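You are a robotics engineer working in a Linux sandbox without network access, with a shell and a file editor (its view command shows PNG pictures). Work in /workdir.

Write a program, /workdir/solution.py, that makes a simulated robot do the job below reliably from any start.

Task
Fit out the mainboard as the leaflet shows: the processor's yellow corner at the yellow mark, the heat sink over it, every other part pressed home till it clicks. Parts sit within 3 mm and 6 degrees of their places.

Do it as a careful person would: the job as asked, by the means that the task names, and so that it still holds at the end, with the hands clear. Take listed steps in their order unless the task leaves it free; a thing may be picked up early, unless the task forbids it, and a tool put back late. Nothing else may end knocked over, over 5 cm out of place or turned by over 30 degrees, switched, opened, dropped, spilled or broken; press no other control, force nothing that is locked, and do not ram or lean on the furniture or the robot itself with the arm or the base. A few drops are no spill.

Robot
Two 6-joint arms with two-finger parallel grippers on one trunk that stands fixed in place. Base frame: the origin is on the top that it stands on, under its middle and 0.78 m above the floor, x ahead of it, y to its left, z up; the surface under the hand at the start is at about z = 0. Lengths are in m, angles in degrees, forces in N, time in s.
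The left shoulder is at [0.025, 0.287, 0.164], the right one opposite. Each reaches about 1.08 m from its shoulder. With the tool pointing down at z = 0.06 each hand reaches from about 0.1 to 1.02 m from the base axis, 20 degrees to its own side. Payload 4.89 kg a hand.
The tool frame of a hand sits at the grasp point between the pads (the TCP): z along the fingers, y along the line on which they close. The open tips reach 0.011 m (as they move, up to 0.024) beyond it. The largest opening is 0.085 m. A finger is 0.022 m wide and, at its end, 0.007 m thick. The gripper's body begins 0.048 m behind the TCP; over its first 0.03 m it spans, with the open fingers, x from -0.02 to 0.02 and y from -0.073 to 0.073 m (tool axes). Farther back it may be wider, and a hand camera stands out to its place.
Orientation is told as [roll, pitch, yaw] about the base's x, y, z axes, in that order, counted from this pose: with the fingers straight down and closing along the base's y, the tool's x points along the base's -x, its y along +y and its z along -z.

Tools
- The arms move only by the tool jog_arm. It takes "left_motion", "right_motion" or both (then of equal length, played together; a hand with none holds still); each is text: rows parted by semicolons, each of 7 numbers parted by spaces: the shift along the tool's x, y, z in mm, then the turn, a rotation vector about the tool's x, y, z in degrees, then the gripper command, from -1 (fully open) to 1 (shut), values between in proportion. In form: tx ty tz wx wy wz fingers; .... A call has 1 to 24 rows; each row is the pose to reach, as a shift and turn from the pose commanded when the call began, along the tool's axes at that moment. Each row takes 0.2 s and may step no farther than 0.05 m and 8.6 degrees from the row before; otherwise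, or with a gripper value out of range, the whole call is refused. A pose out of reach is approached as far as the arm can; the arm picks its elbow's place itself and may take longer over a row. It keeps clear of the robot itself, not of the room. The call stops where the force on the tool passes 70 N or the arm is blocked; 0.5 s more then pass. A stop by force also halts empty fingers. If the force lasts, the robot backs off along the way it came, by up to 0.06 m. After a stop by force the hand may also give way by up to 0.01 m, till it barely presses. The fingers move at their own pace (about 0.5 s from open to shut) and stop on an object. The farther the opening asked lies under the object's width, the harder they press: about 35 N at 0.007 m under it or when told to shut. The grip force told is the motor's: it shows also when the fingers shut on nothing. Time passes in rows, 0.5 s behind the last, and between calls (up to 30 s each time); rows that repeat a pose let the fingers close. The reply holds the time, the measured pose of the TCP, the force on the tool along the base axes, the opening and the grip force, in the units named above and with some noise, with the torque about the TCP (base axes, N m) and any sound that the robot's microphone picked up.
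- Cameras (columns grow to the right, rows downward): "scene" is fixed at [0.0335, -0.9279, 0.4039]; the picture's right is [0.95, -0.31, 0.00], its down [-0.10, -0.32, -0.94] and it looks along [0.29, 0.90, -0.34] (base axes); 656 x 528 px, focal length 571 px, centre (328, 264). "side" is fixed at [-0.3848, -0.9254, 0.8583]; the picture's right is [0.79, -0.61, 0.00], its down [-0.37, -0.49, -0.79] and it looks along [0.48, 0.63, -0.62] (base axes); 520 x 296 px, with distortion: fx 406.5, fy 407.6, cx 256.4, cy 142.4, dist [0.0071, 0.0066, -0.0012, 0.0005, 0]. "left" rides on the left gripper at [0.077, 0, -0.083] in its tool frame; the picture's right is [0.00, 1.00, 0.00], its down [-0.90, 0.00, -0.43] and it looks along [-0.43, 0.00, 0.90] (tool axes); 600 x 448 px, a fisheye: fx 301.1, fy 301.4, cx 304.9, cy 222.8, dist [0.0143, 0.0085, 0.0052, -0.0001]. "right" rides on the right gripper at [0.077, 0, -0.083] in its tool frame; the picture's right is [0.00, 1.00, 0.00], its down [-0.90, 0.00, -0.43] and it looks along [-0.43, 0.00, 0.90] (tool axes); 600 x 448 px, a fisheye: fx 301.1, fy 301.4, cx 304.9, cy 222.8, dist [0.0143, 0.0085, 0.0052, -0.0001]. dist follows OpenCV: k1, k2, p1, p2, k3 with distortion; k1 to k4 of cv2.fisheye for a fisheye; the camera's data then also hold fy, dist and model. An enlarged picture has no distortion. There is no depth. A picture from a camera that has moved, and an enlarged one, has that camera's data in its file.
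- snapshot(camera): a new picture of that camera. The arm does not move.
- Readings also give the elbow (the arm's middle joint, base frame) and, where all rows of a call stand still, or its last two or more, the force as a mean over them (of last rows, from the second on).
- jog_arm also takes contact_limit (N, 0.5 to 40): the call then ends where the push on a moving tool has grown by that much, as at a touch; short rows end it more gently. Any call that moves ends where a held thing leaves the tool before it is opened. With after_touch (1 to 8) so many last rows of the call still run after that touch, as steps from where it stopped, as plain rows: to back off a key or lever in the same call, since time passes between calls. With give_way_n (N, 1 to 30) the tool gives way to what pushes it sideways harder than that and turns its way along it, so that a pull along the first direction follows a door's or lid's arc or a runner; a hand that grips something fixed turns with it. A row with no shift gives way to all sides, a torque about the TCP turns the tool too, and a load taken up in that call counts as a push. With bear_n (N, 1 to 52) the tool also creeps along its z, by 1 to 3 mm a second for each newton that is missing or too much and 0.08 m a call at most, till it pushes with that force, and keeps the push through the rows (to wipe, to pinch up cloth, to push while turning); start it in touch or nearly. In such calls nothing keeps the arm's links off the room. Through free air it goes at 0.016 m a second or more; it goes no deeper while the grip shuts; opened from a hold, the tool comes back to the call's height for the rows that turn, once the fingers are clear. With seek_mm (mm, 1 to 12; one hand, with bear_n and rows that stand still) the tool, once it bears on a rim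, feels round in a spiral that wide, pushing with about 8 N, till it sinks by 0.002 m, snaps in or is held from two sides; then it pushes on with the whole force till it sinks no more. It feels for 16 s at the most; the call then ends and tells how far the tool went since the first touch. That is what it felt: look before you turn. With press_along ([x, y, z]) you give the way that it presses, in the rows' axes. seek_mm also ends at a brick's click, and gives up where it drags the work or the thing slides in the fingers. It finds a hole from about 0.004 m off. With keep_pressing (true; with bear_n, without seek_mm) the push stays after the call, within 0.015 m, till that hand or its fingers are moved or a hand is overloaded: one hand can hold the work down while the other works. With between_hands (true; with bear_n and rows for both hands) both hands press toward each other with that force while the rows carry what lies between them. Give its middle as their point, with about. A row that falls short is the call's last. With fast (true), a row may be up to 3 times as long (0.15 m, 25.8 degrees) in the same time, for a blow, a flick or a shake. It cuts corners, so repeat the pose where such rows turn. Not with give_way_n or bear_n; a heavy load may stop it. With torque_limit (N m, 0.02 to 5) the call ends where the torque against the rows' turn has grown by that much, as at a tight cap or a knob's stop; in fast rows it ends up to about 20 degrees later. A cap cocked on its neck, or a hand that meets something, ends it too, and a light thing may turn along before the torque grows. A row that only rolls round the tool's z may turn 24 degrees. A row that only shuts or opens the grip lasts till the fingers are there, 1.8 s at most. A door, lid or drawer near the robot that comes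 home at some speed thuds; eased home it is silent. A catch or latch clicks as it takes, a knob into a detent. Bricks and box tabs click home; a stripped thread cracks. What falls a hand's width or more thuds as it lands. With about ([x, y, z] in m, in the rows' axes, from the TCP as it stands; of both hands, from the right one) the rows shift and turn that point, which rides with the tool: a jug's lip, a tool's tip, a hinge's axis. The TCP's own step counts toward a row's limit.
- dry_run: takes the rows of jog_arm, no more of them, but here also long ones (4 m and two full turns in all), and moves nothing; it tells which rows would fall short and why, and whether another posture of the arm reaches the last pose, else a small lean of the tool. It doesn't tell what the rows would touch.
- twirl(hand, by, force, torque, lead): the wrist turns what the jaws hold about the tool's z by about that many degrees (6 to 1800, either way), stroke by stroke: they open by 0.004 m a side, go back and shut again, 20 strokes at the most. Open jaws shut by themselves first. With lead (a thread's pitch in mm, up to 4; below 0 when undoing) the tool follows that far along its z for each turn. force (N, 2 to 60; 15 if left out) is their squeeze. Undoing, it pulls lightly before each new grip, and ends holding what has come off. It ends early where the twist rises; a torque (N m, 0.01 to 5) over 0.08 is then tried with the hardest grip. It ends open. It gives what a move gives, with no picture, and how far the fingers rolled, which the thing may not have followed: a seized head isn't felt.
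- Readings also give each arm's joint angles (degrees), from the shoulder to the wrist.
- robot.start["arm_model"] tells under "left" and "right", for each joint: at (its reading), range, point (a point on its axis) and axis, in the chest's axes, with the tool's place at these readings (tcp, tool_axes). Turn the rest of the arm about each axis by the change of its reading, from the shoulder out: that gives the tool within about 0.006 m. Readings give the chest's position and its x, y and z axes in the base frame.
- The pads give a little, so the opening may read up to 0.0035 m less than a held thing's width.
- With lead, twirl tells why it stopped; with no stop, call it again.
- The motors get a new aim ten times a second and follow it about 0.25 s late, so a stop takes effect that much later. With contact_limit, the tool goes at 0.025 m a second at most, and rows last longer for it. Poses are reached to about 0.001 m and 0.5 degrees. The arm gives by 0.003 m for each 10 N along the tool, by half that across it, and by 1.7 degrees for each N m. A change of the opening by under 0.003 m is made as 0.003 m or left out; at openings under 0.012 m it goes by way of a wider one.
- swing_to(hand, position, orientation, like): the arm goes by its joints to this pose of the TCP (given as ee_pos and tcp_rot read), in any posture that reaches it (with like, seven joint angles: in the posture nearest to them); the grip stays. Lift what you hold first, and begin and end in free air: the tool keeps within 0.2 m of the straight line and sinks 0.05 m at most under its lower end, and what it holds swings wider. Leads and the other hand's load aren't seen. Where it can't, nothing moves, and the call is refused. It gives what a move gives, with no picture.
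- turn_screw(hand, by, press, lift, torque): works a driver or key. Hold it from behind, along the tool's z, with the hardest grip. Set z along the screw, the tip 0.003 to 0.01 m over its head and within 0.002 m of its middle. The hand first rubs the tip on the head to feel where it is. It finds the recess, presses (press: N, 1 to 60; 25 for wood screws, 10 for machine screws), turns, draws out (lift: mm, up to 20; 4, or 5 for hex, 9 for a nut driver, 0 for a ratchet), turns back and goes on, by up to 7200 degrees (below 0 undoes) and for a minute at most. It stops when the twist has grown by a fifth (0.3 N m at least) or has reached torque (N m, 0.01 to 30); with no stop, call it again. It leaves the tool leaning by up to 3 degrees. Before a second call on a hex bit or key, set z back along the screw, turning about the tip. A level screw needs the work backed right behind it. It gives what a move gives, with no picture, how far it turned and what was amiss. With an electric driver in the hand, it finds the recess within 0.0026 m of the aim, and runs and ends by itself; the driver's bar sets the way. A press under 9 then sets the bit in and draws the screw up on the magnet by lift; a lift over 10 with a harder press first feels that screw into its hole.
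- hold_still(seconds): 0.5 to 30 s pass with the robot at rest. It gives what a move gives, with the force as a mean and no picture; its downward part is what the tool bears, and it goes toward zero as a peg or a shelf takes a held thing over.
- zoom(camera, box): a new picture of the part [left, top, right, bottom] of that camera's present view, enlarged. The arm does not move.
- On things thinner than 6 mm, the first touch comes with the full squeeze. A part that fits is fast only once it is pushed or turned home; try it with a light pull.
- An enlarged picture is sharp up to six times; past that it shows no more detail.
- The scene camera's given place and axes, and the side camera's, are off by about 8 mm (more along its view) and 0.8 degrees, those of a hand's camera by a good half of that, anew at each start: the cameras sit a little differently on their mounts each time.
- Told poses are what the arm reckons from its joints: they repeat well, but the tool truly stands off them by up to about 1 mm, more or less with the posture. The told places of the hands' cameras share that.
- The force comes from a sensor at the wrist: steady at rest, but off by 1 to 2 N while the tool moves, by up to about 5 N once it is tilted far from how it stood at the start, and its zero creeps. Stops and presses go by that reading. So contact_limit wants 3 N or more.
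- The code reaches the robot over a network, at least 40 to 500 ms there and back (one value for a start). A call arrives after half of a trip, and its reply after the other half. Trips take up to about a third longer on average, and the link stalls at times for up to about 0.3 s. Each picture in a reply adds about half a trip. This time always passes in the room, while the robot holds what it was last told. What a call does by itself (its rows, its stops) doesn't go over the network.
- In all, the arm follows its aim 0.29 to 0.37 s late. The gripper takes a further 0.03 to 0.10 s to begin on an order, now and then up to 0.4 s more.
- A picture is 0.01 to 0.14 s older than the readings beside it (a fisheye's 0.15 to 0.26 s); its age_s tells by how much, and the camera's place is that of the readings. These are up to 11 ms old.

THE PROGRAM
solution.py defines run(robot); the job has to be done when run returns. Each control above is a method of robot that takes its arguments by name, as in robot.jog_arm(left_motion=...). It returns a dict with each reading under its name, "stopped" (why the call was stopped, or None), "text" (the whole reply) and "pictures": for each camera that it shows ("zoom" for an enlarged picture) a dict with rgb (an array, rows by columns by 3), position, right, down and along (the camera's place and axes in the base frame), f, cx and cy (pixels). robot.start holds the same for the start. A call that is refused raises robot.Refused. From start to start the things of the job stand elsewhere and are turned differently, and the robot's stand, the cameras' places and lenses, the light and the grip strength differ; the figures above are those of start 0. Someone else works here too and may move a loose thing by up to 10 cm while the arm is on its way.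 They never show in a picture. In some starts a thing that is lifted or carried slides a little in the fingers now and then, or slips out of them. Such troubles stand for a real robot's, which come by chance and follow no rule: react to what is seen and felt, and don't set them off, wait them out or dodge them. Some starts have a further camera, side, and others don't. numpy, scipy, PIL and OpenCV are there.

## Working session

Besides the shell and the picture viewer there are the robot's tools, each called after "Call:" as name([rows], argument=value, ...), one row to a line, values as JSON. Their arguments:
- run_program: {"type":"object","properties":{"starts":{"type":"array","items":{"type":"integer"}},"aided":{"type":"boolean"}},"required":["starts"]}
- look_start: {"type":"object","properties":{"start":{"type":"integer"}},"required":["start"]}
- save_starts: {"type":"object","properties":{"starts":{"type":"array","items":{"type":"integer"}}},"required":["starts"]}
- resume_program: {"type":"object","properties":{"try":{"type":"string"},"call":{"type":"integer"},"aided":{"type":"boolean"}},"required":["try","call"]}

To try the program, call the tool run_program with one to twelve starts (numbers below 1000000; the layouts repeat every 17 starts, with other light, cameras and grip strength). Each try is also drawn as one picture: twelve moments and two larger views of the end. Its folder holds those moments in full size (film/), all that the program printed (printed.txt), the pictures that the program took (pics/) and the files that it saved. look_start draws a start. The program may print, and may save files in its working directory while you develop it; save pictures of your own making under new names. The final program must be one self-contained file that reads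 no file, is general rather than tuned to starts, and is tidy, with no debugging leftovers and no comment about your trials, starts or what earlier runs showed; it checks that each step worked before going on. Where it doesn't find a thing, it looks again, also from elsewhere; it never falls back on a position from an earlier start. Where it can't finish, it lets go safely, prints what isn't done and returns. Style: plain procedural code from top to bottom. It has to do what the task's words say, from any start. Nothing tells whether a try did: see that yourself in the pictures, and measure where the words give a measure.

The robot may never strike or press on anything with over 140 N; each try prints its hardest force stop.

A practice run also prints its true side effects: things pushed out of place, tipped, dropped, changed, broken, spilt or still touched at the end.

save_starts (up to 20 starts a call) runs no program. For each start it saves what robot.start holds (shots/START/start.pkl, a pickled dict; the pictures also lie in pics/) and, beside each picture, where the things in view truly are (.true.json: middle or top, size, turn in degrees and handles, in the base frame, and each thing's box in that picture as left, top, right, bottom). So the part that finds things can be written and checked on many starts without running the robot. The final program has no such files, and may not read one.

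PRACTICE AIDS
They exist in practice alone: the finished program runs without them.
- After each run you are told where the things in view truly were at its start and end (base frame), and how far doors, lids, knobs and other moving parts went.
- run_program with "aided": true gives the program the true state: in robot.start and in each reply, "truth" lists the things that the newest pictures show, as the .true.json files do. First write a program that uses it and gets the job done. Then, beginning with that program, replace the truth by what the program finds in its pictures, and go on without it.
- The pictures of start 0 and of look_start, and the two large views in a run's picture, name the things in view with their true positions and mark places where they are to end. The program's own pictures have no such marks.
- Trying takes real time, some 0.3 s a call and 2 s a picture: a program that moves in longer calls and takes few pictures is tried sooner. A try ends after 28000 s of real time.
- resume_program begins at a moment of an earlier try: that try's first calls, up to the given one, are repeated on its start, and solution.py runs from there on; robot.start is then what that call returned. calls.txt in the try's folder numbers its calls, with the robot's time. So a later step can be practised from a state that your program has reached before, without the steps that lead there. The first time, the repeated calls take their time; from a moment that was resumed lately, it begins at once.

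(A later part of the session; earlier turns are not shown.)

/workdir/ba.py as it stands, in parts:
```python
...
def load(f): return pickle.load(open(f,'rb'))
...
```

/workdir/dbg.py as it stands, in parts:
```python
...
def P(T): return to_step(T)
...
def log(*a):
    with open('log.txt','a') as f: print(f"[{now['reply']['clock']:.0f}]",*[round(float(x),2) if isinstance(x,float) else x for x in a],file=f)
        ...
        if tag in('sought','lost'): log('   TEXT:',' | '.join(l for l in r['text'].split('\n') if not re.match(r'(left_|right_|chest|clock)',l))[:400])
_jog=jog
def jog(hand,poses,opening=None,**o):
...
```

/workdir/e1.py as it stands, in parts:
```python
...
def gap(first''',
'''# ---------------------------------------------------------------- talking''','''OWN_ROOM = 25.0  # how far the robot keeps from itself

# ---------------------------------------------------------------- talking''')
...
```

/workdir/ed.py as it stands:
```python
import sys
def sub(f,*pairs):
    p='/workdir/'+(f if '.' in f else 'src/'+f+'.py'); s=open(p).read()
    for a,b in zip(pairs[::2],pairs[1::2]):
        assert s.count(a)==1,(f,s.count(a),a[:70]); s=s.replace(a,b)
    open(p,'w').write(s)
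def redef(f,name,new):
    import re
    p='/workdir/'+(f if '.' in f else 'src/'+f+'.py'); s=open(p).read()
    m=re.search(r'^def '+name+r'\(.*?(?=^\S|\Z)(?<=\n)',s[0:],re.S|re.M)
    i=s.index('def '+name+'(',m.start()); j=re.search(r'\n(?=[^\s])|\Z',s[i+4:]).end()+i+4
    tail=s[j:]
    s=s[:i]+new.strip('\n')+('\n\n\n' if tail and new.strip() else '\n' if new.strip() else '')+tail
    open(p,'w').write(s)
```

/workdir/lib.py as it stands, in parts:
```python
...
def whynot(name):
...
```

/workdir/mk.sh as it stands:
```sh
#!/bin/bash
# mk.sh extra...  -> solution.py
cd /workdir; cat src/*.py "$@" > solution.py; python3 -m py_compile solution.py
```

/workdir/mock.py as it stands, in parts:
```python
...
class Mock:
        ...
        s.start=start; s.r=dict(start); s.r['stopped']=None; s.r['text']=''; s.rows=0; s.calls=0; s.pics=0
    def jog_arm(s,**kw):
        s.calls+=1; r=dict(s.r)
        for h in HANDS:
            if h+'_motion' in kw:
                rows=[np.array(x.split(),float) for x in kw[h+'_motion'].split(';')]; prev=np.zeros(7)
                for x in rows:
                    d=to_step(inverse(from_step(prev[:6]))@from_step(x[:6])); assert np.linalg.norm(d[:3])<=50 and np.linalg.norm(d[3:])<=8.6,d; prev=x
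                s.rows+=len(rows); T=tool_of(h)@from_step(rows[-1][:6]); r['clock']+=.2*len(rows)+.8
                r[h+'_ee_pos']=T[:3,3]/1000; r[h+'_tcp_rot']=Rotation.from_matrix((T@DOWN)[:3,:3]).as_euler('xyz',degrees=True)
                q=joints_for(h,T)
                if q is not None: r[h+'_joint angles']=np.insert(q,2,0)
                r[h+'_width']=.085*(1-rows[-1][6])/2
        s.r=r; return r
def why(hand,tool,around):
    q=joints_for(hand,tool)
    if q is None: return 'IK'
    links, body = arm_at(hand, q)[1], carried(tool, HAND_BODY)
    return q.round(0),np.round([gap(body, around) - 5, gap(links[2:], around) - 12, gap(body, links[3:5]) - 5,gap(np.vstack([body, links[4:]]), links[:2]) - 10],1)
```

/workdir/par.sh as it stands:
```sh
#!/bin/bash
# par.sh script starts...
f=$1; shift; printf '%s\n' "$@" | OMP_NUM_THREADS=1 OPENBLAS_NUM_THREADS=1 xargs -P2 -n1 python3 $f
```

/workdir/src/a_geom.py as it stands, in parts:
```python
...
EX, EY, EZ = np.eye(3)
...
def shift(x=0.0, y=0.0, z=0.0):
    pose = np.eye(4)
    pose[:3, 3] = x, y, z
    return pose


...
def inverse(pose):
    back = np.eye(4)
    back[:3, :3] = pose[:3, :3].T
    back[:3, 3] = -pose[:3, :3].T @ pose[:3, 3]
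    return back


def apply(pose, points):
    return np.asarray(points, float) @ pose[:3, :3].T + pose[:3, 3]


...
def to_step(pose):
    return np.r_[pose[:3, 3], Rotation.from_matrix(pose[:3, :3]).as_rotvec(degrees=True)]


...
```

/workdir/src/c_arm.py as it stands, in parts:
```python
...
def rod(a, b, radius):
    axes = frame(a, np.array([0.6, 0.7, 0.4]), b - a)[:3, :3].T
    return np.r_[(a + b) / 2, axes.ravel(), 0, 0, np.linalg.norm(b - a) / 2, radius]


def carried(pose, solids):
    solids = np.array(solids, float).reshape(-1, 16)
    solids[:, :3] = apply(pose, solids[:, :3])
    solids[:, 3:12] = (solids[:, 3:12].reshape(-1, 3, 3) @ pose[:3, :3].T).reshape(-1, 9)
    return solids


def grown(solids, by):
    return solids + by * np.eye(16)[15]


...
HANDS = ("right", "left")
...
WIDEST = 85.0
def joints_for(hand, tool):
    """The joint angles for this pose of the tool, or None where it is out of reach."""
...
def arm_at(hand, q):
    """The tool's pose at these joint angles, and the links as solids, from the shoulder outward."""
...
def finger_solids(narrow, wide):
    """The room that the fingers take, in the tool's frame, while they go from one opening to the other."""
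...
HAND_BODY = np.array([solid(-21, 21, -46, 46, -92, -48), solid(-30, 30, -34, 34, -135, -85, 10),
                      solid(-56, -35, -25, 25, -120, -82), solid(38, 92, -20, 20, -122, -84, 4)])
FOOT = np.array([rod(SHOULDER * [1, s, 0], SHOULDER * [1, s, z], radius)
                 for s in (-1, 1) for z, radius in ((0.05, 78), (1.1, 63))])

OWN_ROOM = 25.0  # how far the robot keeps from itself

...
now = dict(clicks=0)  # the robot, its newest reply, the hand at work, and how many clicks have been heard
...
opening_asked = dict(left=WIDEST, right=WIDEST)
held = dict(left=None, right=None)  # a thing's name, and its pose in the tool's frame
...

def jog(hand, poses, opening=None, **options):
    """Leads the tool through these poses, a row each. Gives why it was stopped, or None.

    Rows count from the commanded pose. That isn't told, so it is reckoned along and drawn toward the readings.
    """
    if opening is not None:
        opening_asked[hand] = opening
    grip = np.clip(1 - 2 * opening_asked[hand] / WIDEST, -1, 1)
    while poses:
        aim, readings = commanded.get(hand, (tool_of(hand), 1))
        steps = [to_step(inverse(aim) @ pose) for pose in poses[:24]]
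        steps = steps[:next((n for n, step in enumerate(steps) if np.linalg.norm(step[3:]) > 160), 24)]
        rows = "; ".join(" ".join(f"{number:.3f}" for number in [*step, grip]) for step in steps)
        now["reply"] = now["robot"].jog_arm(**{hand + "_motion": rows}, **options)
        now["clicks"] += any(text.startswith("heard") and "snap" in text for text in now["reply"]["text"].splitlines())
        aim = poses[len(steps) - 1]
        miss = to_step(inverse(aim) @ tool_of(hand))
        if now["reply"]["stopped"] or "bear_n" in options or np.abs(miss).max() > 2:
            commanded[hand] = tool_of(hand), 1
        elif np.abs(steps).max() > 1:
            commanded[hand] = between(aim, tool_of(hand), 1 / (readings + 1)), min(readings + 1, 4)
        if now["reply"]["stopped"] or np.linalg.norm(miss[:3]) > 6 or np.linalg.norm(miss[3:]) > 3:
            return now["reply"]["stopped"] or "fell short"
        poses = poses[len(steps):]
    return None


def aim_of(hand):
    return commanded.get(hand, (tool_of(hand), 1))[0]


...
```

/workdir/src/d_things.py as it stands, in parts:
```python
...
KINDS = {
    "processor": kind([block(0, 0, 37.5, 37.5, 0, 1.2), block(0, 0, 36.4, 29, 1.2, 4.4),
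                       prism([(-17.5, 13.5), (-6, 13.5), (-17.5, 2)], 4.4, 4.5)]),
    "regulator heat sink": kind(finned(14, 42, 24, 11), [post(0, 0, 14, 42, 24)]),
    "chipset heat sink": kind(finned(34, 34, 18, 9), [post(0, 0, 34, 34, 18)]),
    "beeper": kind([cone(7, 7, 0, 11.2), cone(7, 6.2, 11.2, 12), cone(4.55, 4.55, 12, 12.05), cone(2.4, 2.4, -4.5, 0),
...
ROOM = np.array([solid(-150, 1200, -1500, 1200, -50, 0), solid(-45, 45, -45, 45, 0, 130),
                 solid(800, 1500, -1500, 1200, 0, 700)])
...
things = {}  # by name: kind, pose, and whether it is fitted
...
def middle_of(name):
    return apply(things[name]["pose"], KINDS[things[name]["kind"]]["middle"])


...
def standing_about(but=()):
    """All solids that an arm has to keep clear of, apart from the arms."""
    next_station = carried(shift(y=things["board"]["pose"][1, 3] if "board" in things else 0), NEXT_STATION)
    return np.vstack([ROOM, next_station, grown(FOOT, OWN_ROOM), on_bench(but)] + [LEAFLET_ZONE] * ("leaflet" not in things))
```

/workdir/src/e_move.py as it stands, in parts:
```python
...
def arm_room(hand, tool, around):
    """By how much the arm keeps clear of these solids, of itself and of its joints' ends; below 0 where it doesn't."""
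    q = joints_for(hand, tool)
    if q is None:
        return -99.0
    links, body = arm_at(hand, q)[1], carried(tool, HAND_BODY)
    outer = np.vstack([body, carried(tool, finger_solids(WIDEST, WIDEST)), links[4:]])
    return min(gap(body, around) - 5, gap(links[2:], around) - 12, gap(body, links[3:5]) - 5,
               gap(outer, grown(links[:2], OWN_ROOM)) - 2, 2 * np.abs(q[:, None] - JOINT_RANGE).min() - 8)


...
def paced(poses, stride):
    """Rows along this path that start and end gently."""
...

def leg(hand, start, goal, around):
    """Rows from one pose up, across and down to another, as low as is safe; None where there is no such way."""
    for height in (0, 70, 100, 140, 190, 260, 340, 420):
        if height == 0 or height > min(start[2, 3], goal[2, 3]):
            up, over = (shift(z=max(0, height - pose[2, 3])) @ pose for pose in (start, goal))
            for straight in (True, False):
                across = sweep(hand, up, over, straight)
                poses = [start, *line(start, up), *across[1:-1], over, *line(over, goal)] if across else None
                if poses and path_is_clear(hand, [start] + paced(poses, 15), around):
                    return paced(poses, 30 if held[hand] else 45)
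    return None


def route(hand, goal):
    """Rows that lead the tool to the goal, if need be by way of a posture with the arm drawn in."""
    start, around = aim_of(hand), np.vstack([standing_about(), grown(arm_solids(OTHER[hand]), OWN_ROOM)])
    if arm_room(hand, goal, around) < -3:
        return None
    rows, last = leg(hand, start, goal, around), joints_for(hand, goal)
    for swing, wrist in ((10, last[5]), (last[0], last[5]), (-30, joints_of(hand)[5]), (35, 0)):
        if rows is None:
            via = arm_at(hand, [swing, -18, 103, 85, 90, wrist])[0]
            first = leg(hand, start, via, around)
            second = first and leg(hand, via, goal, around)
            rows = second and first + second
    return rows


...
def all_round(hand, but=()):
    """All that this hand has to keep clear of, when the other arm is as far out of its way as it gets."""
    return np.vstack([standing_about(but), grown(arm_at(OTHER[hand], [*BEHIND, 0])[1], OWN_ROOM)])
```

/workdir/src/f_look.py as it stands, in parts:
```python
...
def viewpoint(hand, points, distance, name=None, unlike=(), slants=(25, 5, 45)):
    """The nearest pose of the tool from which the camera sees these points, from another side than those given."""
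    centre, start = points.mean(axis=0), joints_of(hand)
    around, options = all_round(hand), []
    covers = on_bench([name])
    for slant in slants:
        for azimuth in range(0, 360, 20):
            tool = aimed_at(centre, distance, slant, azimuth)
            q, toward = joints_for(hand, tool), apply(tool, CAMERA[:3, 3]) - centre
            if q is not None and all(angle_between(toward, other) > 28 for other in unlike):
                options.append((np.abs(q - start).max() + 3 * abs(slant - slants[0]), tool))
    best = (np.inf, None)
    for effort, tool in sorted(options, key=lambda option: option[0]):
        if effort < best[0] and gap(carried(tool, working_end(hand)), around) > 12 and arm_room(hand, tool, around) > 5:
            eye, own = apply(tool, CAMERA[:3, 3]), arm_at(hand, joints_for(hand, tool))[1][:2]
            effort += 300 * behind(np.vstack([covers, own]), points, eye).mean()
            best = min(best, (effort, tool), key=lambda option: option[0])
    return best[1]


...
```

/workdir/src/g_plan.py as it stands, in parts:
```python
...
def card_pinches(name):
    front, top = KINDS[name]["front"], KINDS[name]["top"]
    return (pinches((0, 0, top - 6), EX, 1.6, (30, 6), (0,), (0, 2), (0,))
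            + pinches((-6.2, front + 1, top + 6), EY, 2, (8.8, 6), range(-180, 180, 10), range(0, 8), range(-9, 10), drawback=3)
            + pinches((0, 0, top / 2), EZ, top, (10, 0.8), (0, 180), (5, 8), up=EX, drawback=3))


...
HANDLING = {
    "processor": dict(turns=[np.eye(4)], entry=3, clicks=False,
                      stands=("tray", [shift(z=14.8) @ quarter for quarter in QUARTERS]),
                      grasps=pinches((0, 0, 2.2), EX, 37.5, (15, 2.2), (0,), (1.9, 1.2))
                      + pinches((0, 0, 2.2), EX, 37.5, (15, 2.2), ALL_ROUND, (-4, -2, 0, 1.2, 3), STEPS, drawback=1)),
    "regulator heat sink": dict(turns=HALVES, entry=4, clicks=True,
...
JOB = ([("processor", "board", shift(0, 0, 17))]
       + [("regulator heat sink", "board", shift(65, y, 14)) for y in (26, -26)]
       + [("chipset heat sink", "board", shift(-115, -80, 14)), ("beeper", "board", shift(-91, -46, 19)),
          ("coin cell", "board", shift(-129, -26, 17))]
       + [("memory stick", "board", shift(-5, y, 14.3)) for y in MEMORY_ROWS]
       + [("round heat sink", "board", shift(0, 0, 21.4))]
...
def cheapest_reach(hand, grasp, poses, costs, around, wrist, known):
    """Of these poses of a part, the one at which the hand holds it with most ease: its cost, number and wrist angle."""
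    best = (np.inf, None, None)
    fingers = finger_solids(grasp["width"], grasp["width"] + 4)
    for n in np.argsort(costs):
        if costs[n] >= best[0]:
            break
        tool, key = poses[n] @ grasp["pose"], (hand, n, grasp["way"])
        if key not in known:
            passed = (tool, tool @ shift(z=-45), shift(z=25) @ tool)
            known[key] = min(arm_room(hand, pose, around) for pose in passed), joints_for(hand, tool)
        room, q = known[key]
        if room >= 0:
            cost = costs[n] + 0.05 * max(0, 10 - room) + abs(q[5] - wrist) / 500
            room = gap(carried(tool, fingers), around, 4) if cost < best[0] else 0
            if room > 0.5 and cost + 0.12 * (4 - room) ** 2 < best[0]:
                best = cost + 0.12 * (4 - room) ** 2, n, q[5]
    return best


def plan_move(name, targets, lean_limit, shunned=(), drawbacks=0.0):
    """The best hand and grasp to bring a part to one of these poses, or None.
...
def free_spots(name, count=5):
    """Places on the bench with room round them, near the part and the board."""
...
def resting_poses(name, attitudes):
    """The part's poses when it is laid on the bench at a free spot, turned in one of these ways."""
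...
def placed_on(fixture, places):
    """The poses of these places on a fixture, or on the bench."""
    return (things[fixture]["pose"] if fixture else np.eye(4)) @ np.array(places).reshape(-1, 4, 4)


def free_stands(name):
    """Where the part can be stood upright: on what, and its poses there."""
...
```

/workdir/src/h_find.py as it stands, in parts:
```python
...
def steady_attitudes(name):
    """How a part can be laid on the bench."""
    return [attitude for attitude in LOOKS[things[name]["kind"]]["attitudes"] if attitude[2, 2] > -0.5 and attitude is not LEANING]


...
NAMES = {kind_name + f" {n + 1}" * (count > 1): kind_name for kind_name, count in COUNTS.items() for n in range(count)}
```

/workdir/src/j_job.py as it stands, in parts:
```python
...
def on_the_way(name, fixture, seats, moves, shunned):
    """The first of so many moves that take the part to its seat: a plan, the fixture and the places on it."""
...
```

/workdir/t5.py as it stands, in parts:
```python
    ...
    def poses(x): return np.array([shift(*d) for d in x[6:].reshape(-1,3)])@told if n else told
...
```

```bash
cd /workdir; cat > a3.py <<'E'
from lib import *
D=[d for d in pickle.load(open('probe2.pk','rb')) if d['bad'] in (0,11)]
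import collections
def gaps(T,d):
    q=joints_for('right',T)
    if q is None: return None
    L=arm_at('right',q)[1]; O=arm_at('left',d['other'])[1]
    R=lambda a,b,r:rod(apply(T,[0,0,a]),apply(T,[0,0,b]),r)[None]
    parts=dict(fing=carried(T,finger_solids(85,85)),body=carried(T,HAND_BODY),wrist=L[4:],fore=L[3:4],up=L[1:3]); 
    obs=dict(o_sh=O[:1],o_up=O[1:3],o_rest=O[3:],o_foot=FOOT[2:] if FOOT[2][1]>0 else FOOT[:2],foot=FOOT[:2] if FOOT[2][1]>0 else FOOT[2:],post=ROOM[1:2],sh=L[:1],own=L[1:2])
    g={(a,b):gap(A,B,150) for a,A in parts.items() for b,B in obs.items() if not(a in('fore','up') and b in('own','foot','sh'))}
    for b,B in obs.items(): g['axis',b]=gap(R(-170,0,0),B,250)+1000
    return g
B=collections.defaultdict(list); OK=collections.defaultdict(list)
for d in D:
    if d['bad']:
        sh=float(re.search(r'short by ([\d.]+) m',d['text']).group(1))*1000; T=shift(z=sh)@d['goal']; g=gaps(T,d)
        if g: k=min(g,key=g.get); B[k].append((round(g[k]),round(g['axis',k[1]]-1000))); d['stop']=T
    else:
        gs=[g for z in np.arange(0,300-d['goal'][2,3],30) if (g:=gaps(shift(z=z)@d['goal'],d))]
        for k in gs[0]: OK[k].append(round(min(g[k] for g in gs)))
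for k in sorted(OK,key=lambda k:k[::-1]):
    if min(OK[k])<40 or k in B or k[0]=='axis' and min(OK[k])<1120: print(k,'ok',[x%1000 if x>500 else x for x in sorted(OK[k])[:7]],' stop at',sorted(B.get(k,[]))[::-1][:22])
pickle.dump(D,open('probe3.pk','wb'))
E
python3 a3.py
```

```text
('axis', 'foot') ok [40, 43, 50, 54, 57, 58, 58]  stop at []
('fing', 'foot') ok [31, 31, 33, 35, 36, 37, 39]  stop at [(24, 48), (23, 43), (17, 52), (14, 79), (12, 66), (11, 73), (1, 74)]
('axis', 'o_foot') ok [42, 52, 57, 60, 61, 62, 63]  stop at []
('body', 'o_foot') ok [12, 15, 19, 23, 24, 26, 27]  stop at [(121, 210), (11, 61), (9, 105), (9, 102), (8, 105), (6, 70), (2, 75), (2, 62), (-2, 58)]
('fing', 'o_foot') ok [15, 18, 20, 21, 23, 26, 27]  stop at [(136, 175), (31, 76), (28, 66), (28, 64), (27, 69), (26, 36), (24, 88), (20, 78), (17, 34), (16, 49), (15, 91), (15, 82), (11, 87), (11, 45), (9, 52), (9, 43), (7, 42), (5, 53), (4, 42), (1, 11), (0, 56), (-2, 63)]
('wrist', 'o_foot') ok [0, 3, 12, 15, 20, 20, 28]  stop at [(-6, 78)]
('wrist', 'o_rest') ok [21, 26, 43, 48, 59, 63, 77]  stop at []
('axis', 'o_sh') ok [34, 42, 57, 57, 58, 58, 58]  stop at []
('body', 'o_sh') ok [-8, 12, 12, 14, 17, 18, 18]  stop at [(9, 96)]
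('fing', 'o_sh') ok [0, 4, 6, 14, 15, 16, 18]  stop at [(150, 250), (17, 63), (13, 67), (13, 25), (12, 60), (12, 38), (8, 64), (5, 82)]
('wrist', 'o_sh') ok [4, 6, 9, 14, 17, 17, 27]  stop at [(12, 100)]
('axis', 'o_up') ok [47, 63, 71, 77, 78, 80, 82]  stop at []
('body', 'o_up') ok [4, 15, 23, 28, 33, 38, 39]  stop at [(21, 114), (19, 116)]
('fing', 'o_up') ok [18, 26, 31, 31, 31, 35, 35]  stop at [(29, 75), (29, 71), (27, 68), (23, 98), (22, 85), (17, 82), (17, 65), (17, 36), (12, 31), (10, 73), (6, 58), (3, 77)]
('wrist', 'o_up') ok [-1, 17, 19, 19, 21, 24, 27]  stop at []
('axis', 'own') ok [46, 48, 53, 55, 59, 59, 66]  stop at []
('body', 'own') ok [33, 35, 39, 39, 41, 42, 44]  stop at []
('fing', 'own') ok [28, 30, 30, 30, 31, 32, 32]  stop at [(28, 71), (25, 63), (24, 60), (24, 48), (22, 42), (12, 46)]
('wrist', 'own') ok [52, 52, 52, 53, 53, 54, 54]  stop at [(146, 250)]
('axis', 'post') ok [24, 25, 25, 32, 33, 33, 35]  stop at []
('body', 'post') ok [-15, -13, -13, -13, -13, -12, -9]  stop at [(58, 153), (46, 121), (19, 82), (1, 96)]
('fing', 'post') ok [-11, -10, -9, -9, -7, -7, -6]  stop at [(143, 160), (98, 120), (84, 114), (68, 85), (31, 105), (31, 88), (29, 104), (-2, 33), (-6, 52), (-6, 41), (-8, 29), (-11, 39), (-11, 16)]
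('wrist', 'post') ok [-9, -7, -6, 3, 3, 5, 6]  stop at [(44, 88)]
('axis', 'sh') ok [39, 39, 42, 44, 45, 45, 47]  stop at []
('body', 'sh') ok [23, 27, 29, 29, 32, 33, 34]  stop at [(17, 92), (17, 54), (10, 96), (8, 70)]
('fing', 'sh') ok [8, 9, 10, 16, 16, 17, 18]  stop at [(70, 87), (25, 77), (25, 73), (25, 43), (24, 73), (24, 62), (24, 49), (24, 38), (23, 95), (23, 60), (23, 57), (23, 56), (22, 57), (22, 48), (22, 45), (22, 42), (22, 33), (21, 47), (21, 41), (20, 89), (20, 49), (19, 44)]
```

```bash
cd /workdir; cat > e1.py <<'E'
from ed import *
sub('c_arm','OWN_ROOM = 25.0  # how far the robot keeps from itself','OWN_ROOM = 10.0  # how far the robot keeps from itself, at the least',
'''def jog(hand, poses''','''def rows_text(hand, poses):
    steps = [to_step(inverse(aim_of(hand)) @ pose) for pose in poses]
    grip = np.clip(1 - 2 * opening_asked[hand] / WIDEST, -1, 1)
    return {hand + "_motion": "; ".join(" ".join(f"{number:.3f}" for number in [*step, grip]) for step in steps)}


def robot_agrees(hand, poses):
    """Asks the robot whether it would follow this path to its end."""
    some = [poses[n] for n in np.unique(np.linspace(0, len(poses) - 1, 24).round().astype(int))]
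    try:
        return "fall short" not in now["robot"].dry_run(**rows_text(hand, some))["text"]
    except now["robot"].Refused:
        return False


def jog(hand, poses''',
'''    grip = np.clip(1 - 2 * opening_asked[hand] / WIDEST, -1, 1)
    while poses:''','''    while poses:''',
'''        rows = "; ".join(" ".join(f"{number:.3f}" for number in [*step, grip]) for step in steps)
        now["reply"] = now["robot"].jog_arm(**{hand + "_motion": rows}, **options)
''','''        now["reply"] = now["robot"].jog_arm(**rows_text(hand, poses[:len(steps)]), **options)
''')
sub('e_move','gap(outer, grown(links[:2], OWN_ROOM)) - 2,','gap(outer, np.vstack([links[:2], FOOT])) - OWN_ROOM,',
'''def leg(hand, start, goal, around):
    """Rows from one pose up, across and down to another, as low as is safe; None where there is no such way."""
''','''def leg(hand, start, goal, around, before=()):
    """Rows that follow those before from one pose up, across and down to another, as low as is safe; else None."""
''','''                    return paced(poses, 30 if held[hand] else 45)
''','''                    rows = [*before, *paced(poses, 30 if held[hand] else 45)]
                    if robot_agrees(hand, rows):
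                        return rows
''','''            first = leg(hand, start, via, around)
            second = first and leg(hand, via, goal, around)
            rows = second and first + second
''','''            first = leg(hand, start, via, around)
            rows = first and leg(hand, via, goal, around, first)
''')
sub('f_look','arm_room(hand, tool, around) > 5:','arm_room(hand, tool, around) > 14:')
sub('g_plan','0.05 * max(0, 10 - room)','0.05 * max(0, 15 - room)')
sub('mock.py','''    def jog_arm(''','''    class Refused(Exception): pass
    def dry_run(s,**kw): return dict(text='')
    def jog_arm(''')
sub('dbg.py','_jog=jog','''_ra=robot_agrees
def robot_agrees(hand,poses):
    ok=_ra(hand,poses)
    if not ok: log('disagrees',hand,poses[-1][:3,3].round(0),len(poses))
    return ok
_jog=jog''')
E
python3 e1.py; time ./par.sh t10.py 3 4 5 7 2>&1 | cut -c1-520
```

```text
Not done: blue card, yellow card
4 calls 333 pics 133 clock 724 cpu 35 regulator2>None(l-60) beeper>tray(r-45) pin1>tray(r-60) pin2>tray(r60) pin3>None(r-90) pin3>tray(r60) pin4>None(r-105) pin4>tray(r60) !!('no move', 'blue card') !!('no move', 'blue card') !!('no move', 'blue card')
All parts are fitted.
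3 calls 415 pics 147 clock 988 cpu 37 regulator1>None(l-60) beeper>None(l-105) beeper>tray(l-45) pin1>tray(r-60) pin2>tray(l60) pin3>tray(r-60) pin4>tray(r-60) bluecard>hold(r60) yellowcard>None(r90) yellowcard>hold(r60)
All parts are fitted.
5 calls 423 pics 156 clock 957 cpu 38 regulator1>None(r45) chipset>None(r-150) chipset>None(l60) beeper>tray(r-45) pin1>tray(r-60) pin2>tray(l-60) pin3>None(r-90) pin3>tray(r-60) pin4>tray(r-60) bluecard>None(r90) bluecard>hold(r60) yellowcard>None(l90) yellowcard>hold(l60)
Not done: blue card, yellow card
7 calls 381 pics 147 clock 863 cpu 41 regulator1>None(l-60) beeper>None(r-90) beeper>tray(r45) pin1>tray(r60) pin2>tray(r60) pin3>None(l-90) pin3>tray(r-45) pin4>None(l-90) pin4>tray(l-60) !!('no move', 'blue card') yellowcard>hold(l60) !!('no move', 'blue card') yellowcard>None(r-50) !!('no move', 'blue card')
real	1m20.217s
user	2m33.998s
sys	0m0.226s
```

```bash
cd /workdir; cat > a4.py <<'E'
from lib import *
exec(open('mock.py').read())
for s in (4,7):
    things.clear(); things.update(pickle.load(open(f'runs/013_start{s}/things.pk','rb'))); now['hand']='right'; now['reply']=pickle.load(open(f'shots/{s}/start.pkl','rb'))
    for n in list(things):
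        if NAMES[n] in HANDLING and 'card' not in n: del things[n]
    whynot('blue card'); print('holder',P(things['holder']['pose']),'board',P(things['board']['pose']),'leaflet',P(things['leaflet']['pose']))
    stand,places=free_stands('blue card'); print(len(places))
    for g in HANDLING['blue card']['grasps']:
        T=things['blue card']['pose']@g['pose']
        if g['way'][0]==1 and T[2,2]<-.45:
            if gap(carried(g["pose"], finger_solids(g["width"] + 2, g["width"] + 6)), KINDS['blue card']['solids'], 1) < 0.9: continue
            fg=gap(carried(T,finger_solids(2,6)),standing_about(['blue card']),4)
            if fg>.5 and g['way'] not in SEEN:
                SEEN.add(g['way']); print(g['way'],round(fg,1),[why(h,T,all_round(h,['blue card'])) for h in HANDS],[round(min(arm_room(h,p,all_round(h,['blue card'])) for p in (T,T@shift(z=-45)))) for h in HANDS])
    SEEN.clear()
E
python3 a4.py | sed 's/array//g' | cut -c1-250
```

```text
blue card [585. 320.  16.] up [-1.  0. -0.] z [-0.39  0.92 -0.  ] lowest 7.7 {'holder': -0.3}
    right [(-0.2, 8, (1, -130, 0), 0), (-0.2, 8, (1, -130, 0), 0), (-0.2, 8, (1, -130, 0), 0)] ways ok []
    left [(3.5, 18, (2, 180, 0), 0), (3.5, 17, (2, 180, 1), 0), (1.8, 18, (2, 180, 0), 0)] ways ok [180]
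holder [474.25 274.52  -0.    -0.     0.     0.11] board [395.08   0.64   0.    -0.    -0.    -0.14] leaflet [563.82 -16.94   0.66   0.    -0.    -2.02]
2
blue card [515.  84.   9.] up [ 0.99  0.06 -0.12] z [ 0.99 -0.04 -0.12] lowest 0.6 {'board': -0.1, 'leaflet': 7.0}
    right [(-1.7, 18, (1, 110, 1), 0), (-2.3, 18, (1, 110, 1), 0), (-2.7, 1, (1, 100, 1), 0)] ways ok []
    left [(-1.7, 18, (1, 110, 1), 0), (-2.3, 18, (1, 110, 1), 0), (-2.7, 1, (1, 100, 1), 0)] ways ok []
holder [476.33 275.48   0.     0.     0.    -0.03] board [395.28   0.42  -0.    -0.     0.     0.12] leaflet [553.91   2.12   0.66  -0.     0.     0.07]
2
```

```bash
cd /workdir; cat > a4.py <<'E'
from lib import *
exec(open('mock.py').read())
s=4
things.clear(); things.update(pickle.load(open(f'runs/013_start{s}/things.pk','rb'))); now['hand']='right'; now['reply']=pickle.load(open(f'shots/{s}/start.pkl','rb'))
for n in list(things):
    if NAMES[n] in HANDLING and 'card' not in n: del things[n]
n='blue card'
print(free_spots(n), middle_of('yellow card'))
pl=resting_poses(n,steady_attitudes(n)); p=plan_move(n,pl,72); print(p and (p[0],p[1]['way'],P(pl[p[3]])))
seats=JOB[-2][2][None]
m=on_the_way(n,'board',seats,3,[]); print(m and m[0][1]['way'])
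for T in pl[:16]:
    things[n]['pose']=T; st,places=free_stands(n); p=plan_move(n,placed_on(st,places),72); print(P(T).round(0),T[2,0].round(),p and (p[0],p[1]['way']))
E
python3 a4.py | sed 's/array//g' | cut -c1-250
```

```text
[([635., 320.,   0.]), ([635., 395.,   0.]), ([585., 445.,   0.]), ([510., 470.,   0.]), ([660., 470.,   0.])] [345.45 392.75   6.67]
None
None
[600. 314.   3.   0.  90.   0.] -1.0 None
[615. 291.   3. -35.  85.  35.] -1.0 None
[641. 285.   3. -69.  69.  69.] -1.0 ('left', (1, -30, 0))
[ 664.  300.    3. -101.   42.  101.] -1.0 ('right', (1, -60, 1))
[ 670.  326.    3. -127.    0.  127.] -1.0 ('right', (1, -60, 1))
[ 655.  349.    3.  101.   42. -101.] -1.0 None
[629. 355.   3.  69.  69. -69.] -1.0 None
[606. 340.   3.  35.  85. -35.] -1.0 None
[670. 314.  15.   0. -90.   0.] 1.0 ('right', (1, 60, 0))
[664. 340.  15.  35. -85.  35.] 1.0 ('right', (1, 60, 0))
[641. 355.  15.  69. -69.  69.] 1.0 ('right', (1, 60, 0))
[615. 349.  15. 101. -42. 101.] 1.0 None
[600. 326.  15. 127.  -0. 127.] 1.0 None
[ 606.  300.   15. -101.  -42. -101.] 1.0 None
[629. 285.  15. -69. -69. -69.] 1.0 ('left', (1, 30, 1))
[655. 291.  15. -35. -85. -35.] 1.0 ('left', (1, 30, 1))
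```

```bash
cd /workdir; python3 - <<'E'
from ed import *
sub('g_plan','(0, 180), (5, 8), up=EX','(0, 180), (1.5, 2.5, 5, 8), up=EX')
E
cat > sumlog.py <<'E'
import sys,glob,re
run=sys.argv[1]
for d in sorted(glob.glob(f'runs/{run}_start*'),key=lambda d:int(d.split('start')[1])):
    L=open(d+'/log.txt').read().split('\n')[:-1]; done=sum('DONE' in l for l in L)
    print('##',d[5:],'done',done,L[-1][:8],open(d+'/printed.txt').read().strip().split('\n')[-1][:90] if glob.glob(d+'/printed.txt') else '')
    out=[]
    for i,l in enumerate(L):
        m=re.search(r'_hand_\S+ moved \[(.*?)\]',l)
        big=m and max(abs(float(x)) for x in m.group(1).split())>2
        low=re.search(r'_(pre|hand|seat|seated)_.*score 0\.[0-3]',l)
        if re.search(r'TROUBLE|!!|searching|no move|put failed|setting down|sought|blocked|missing \[.+\]|NONE|INDUCED',l) and 'sank and' not in l or big or low or ' tips ' in l and 'coincell' not in ''.join(L[i-8:i]):
            out.append('    '+re.sub(r'\s+',' ',l.replace('the commanded pose is now the measured one','').replace('note ',''))[:130])
    n=int(sys.argv[2]) if len(sys.argv)>2 else 10
    print('\n'.join(out[:n])+(f'\n    ... {len(out)-n} more' if len(out)>n else ''),end='\n' if out else '')
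E
./mk.sh dbg.py; (for i in $(seq 1 60); do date; free -m | sed -n 2p; pgrep -c -f 'venv/bin/python3.13 -u'; sleep 120; done > /tmp/mem.log 2>&1 &)
```

```text
(no output)
```

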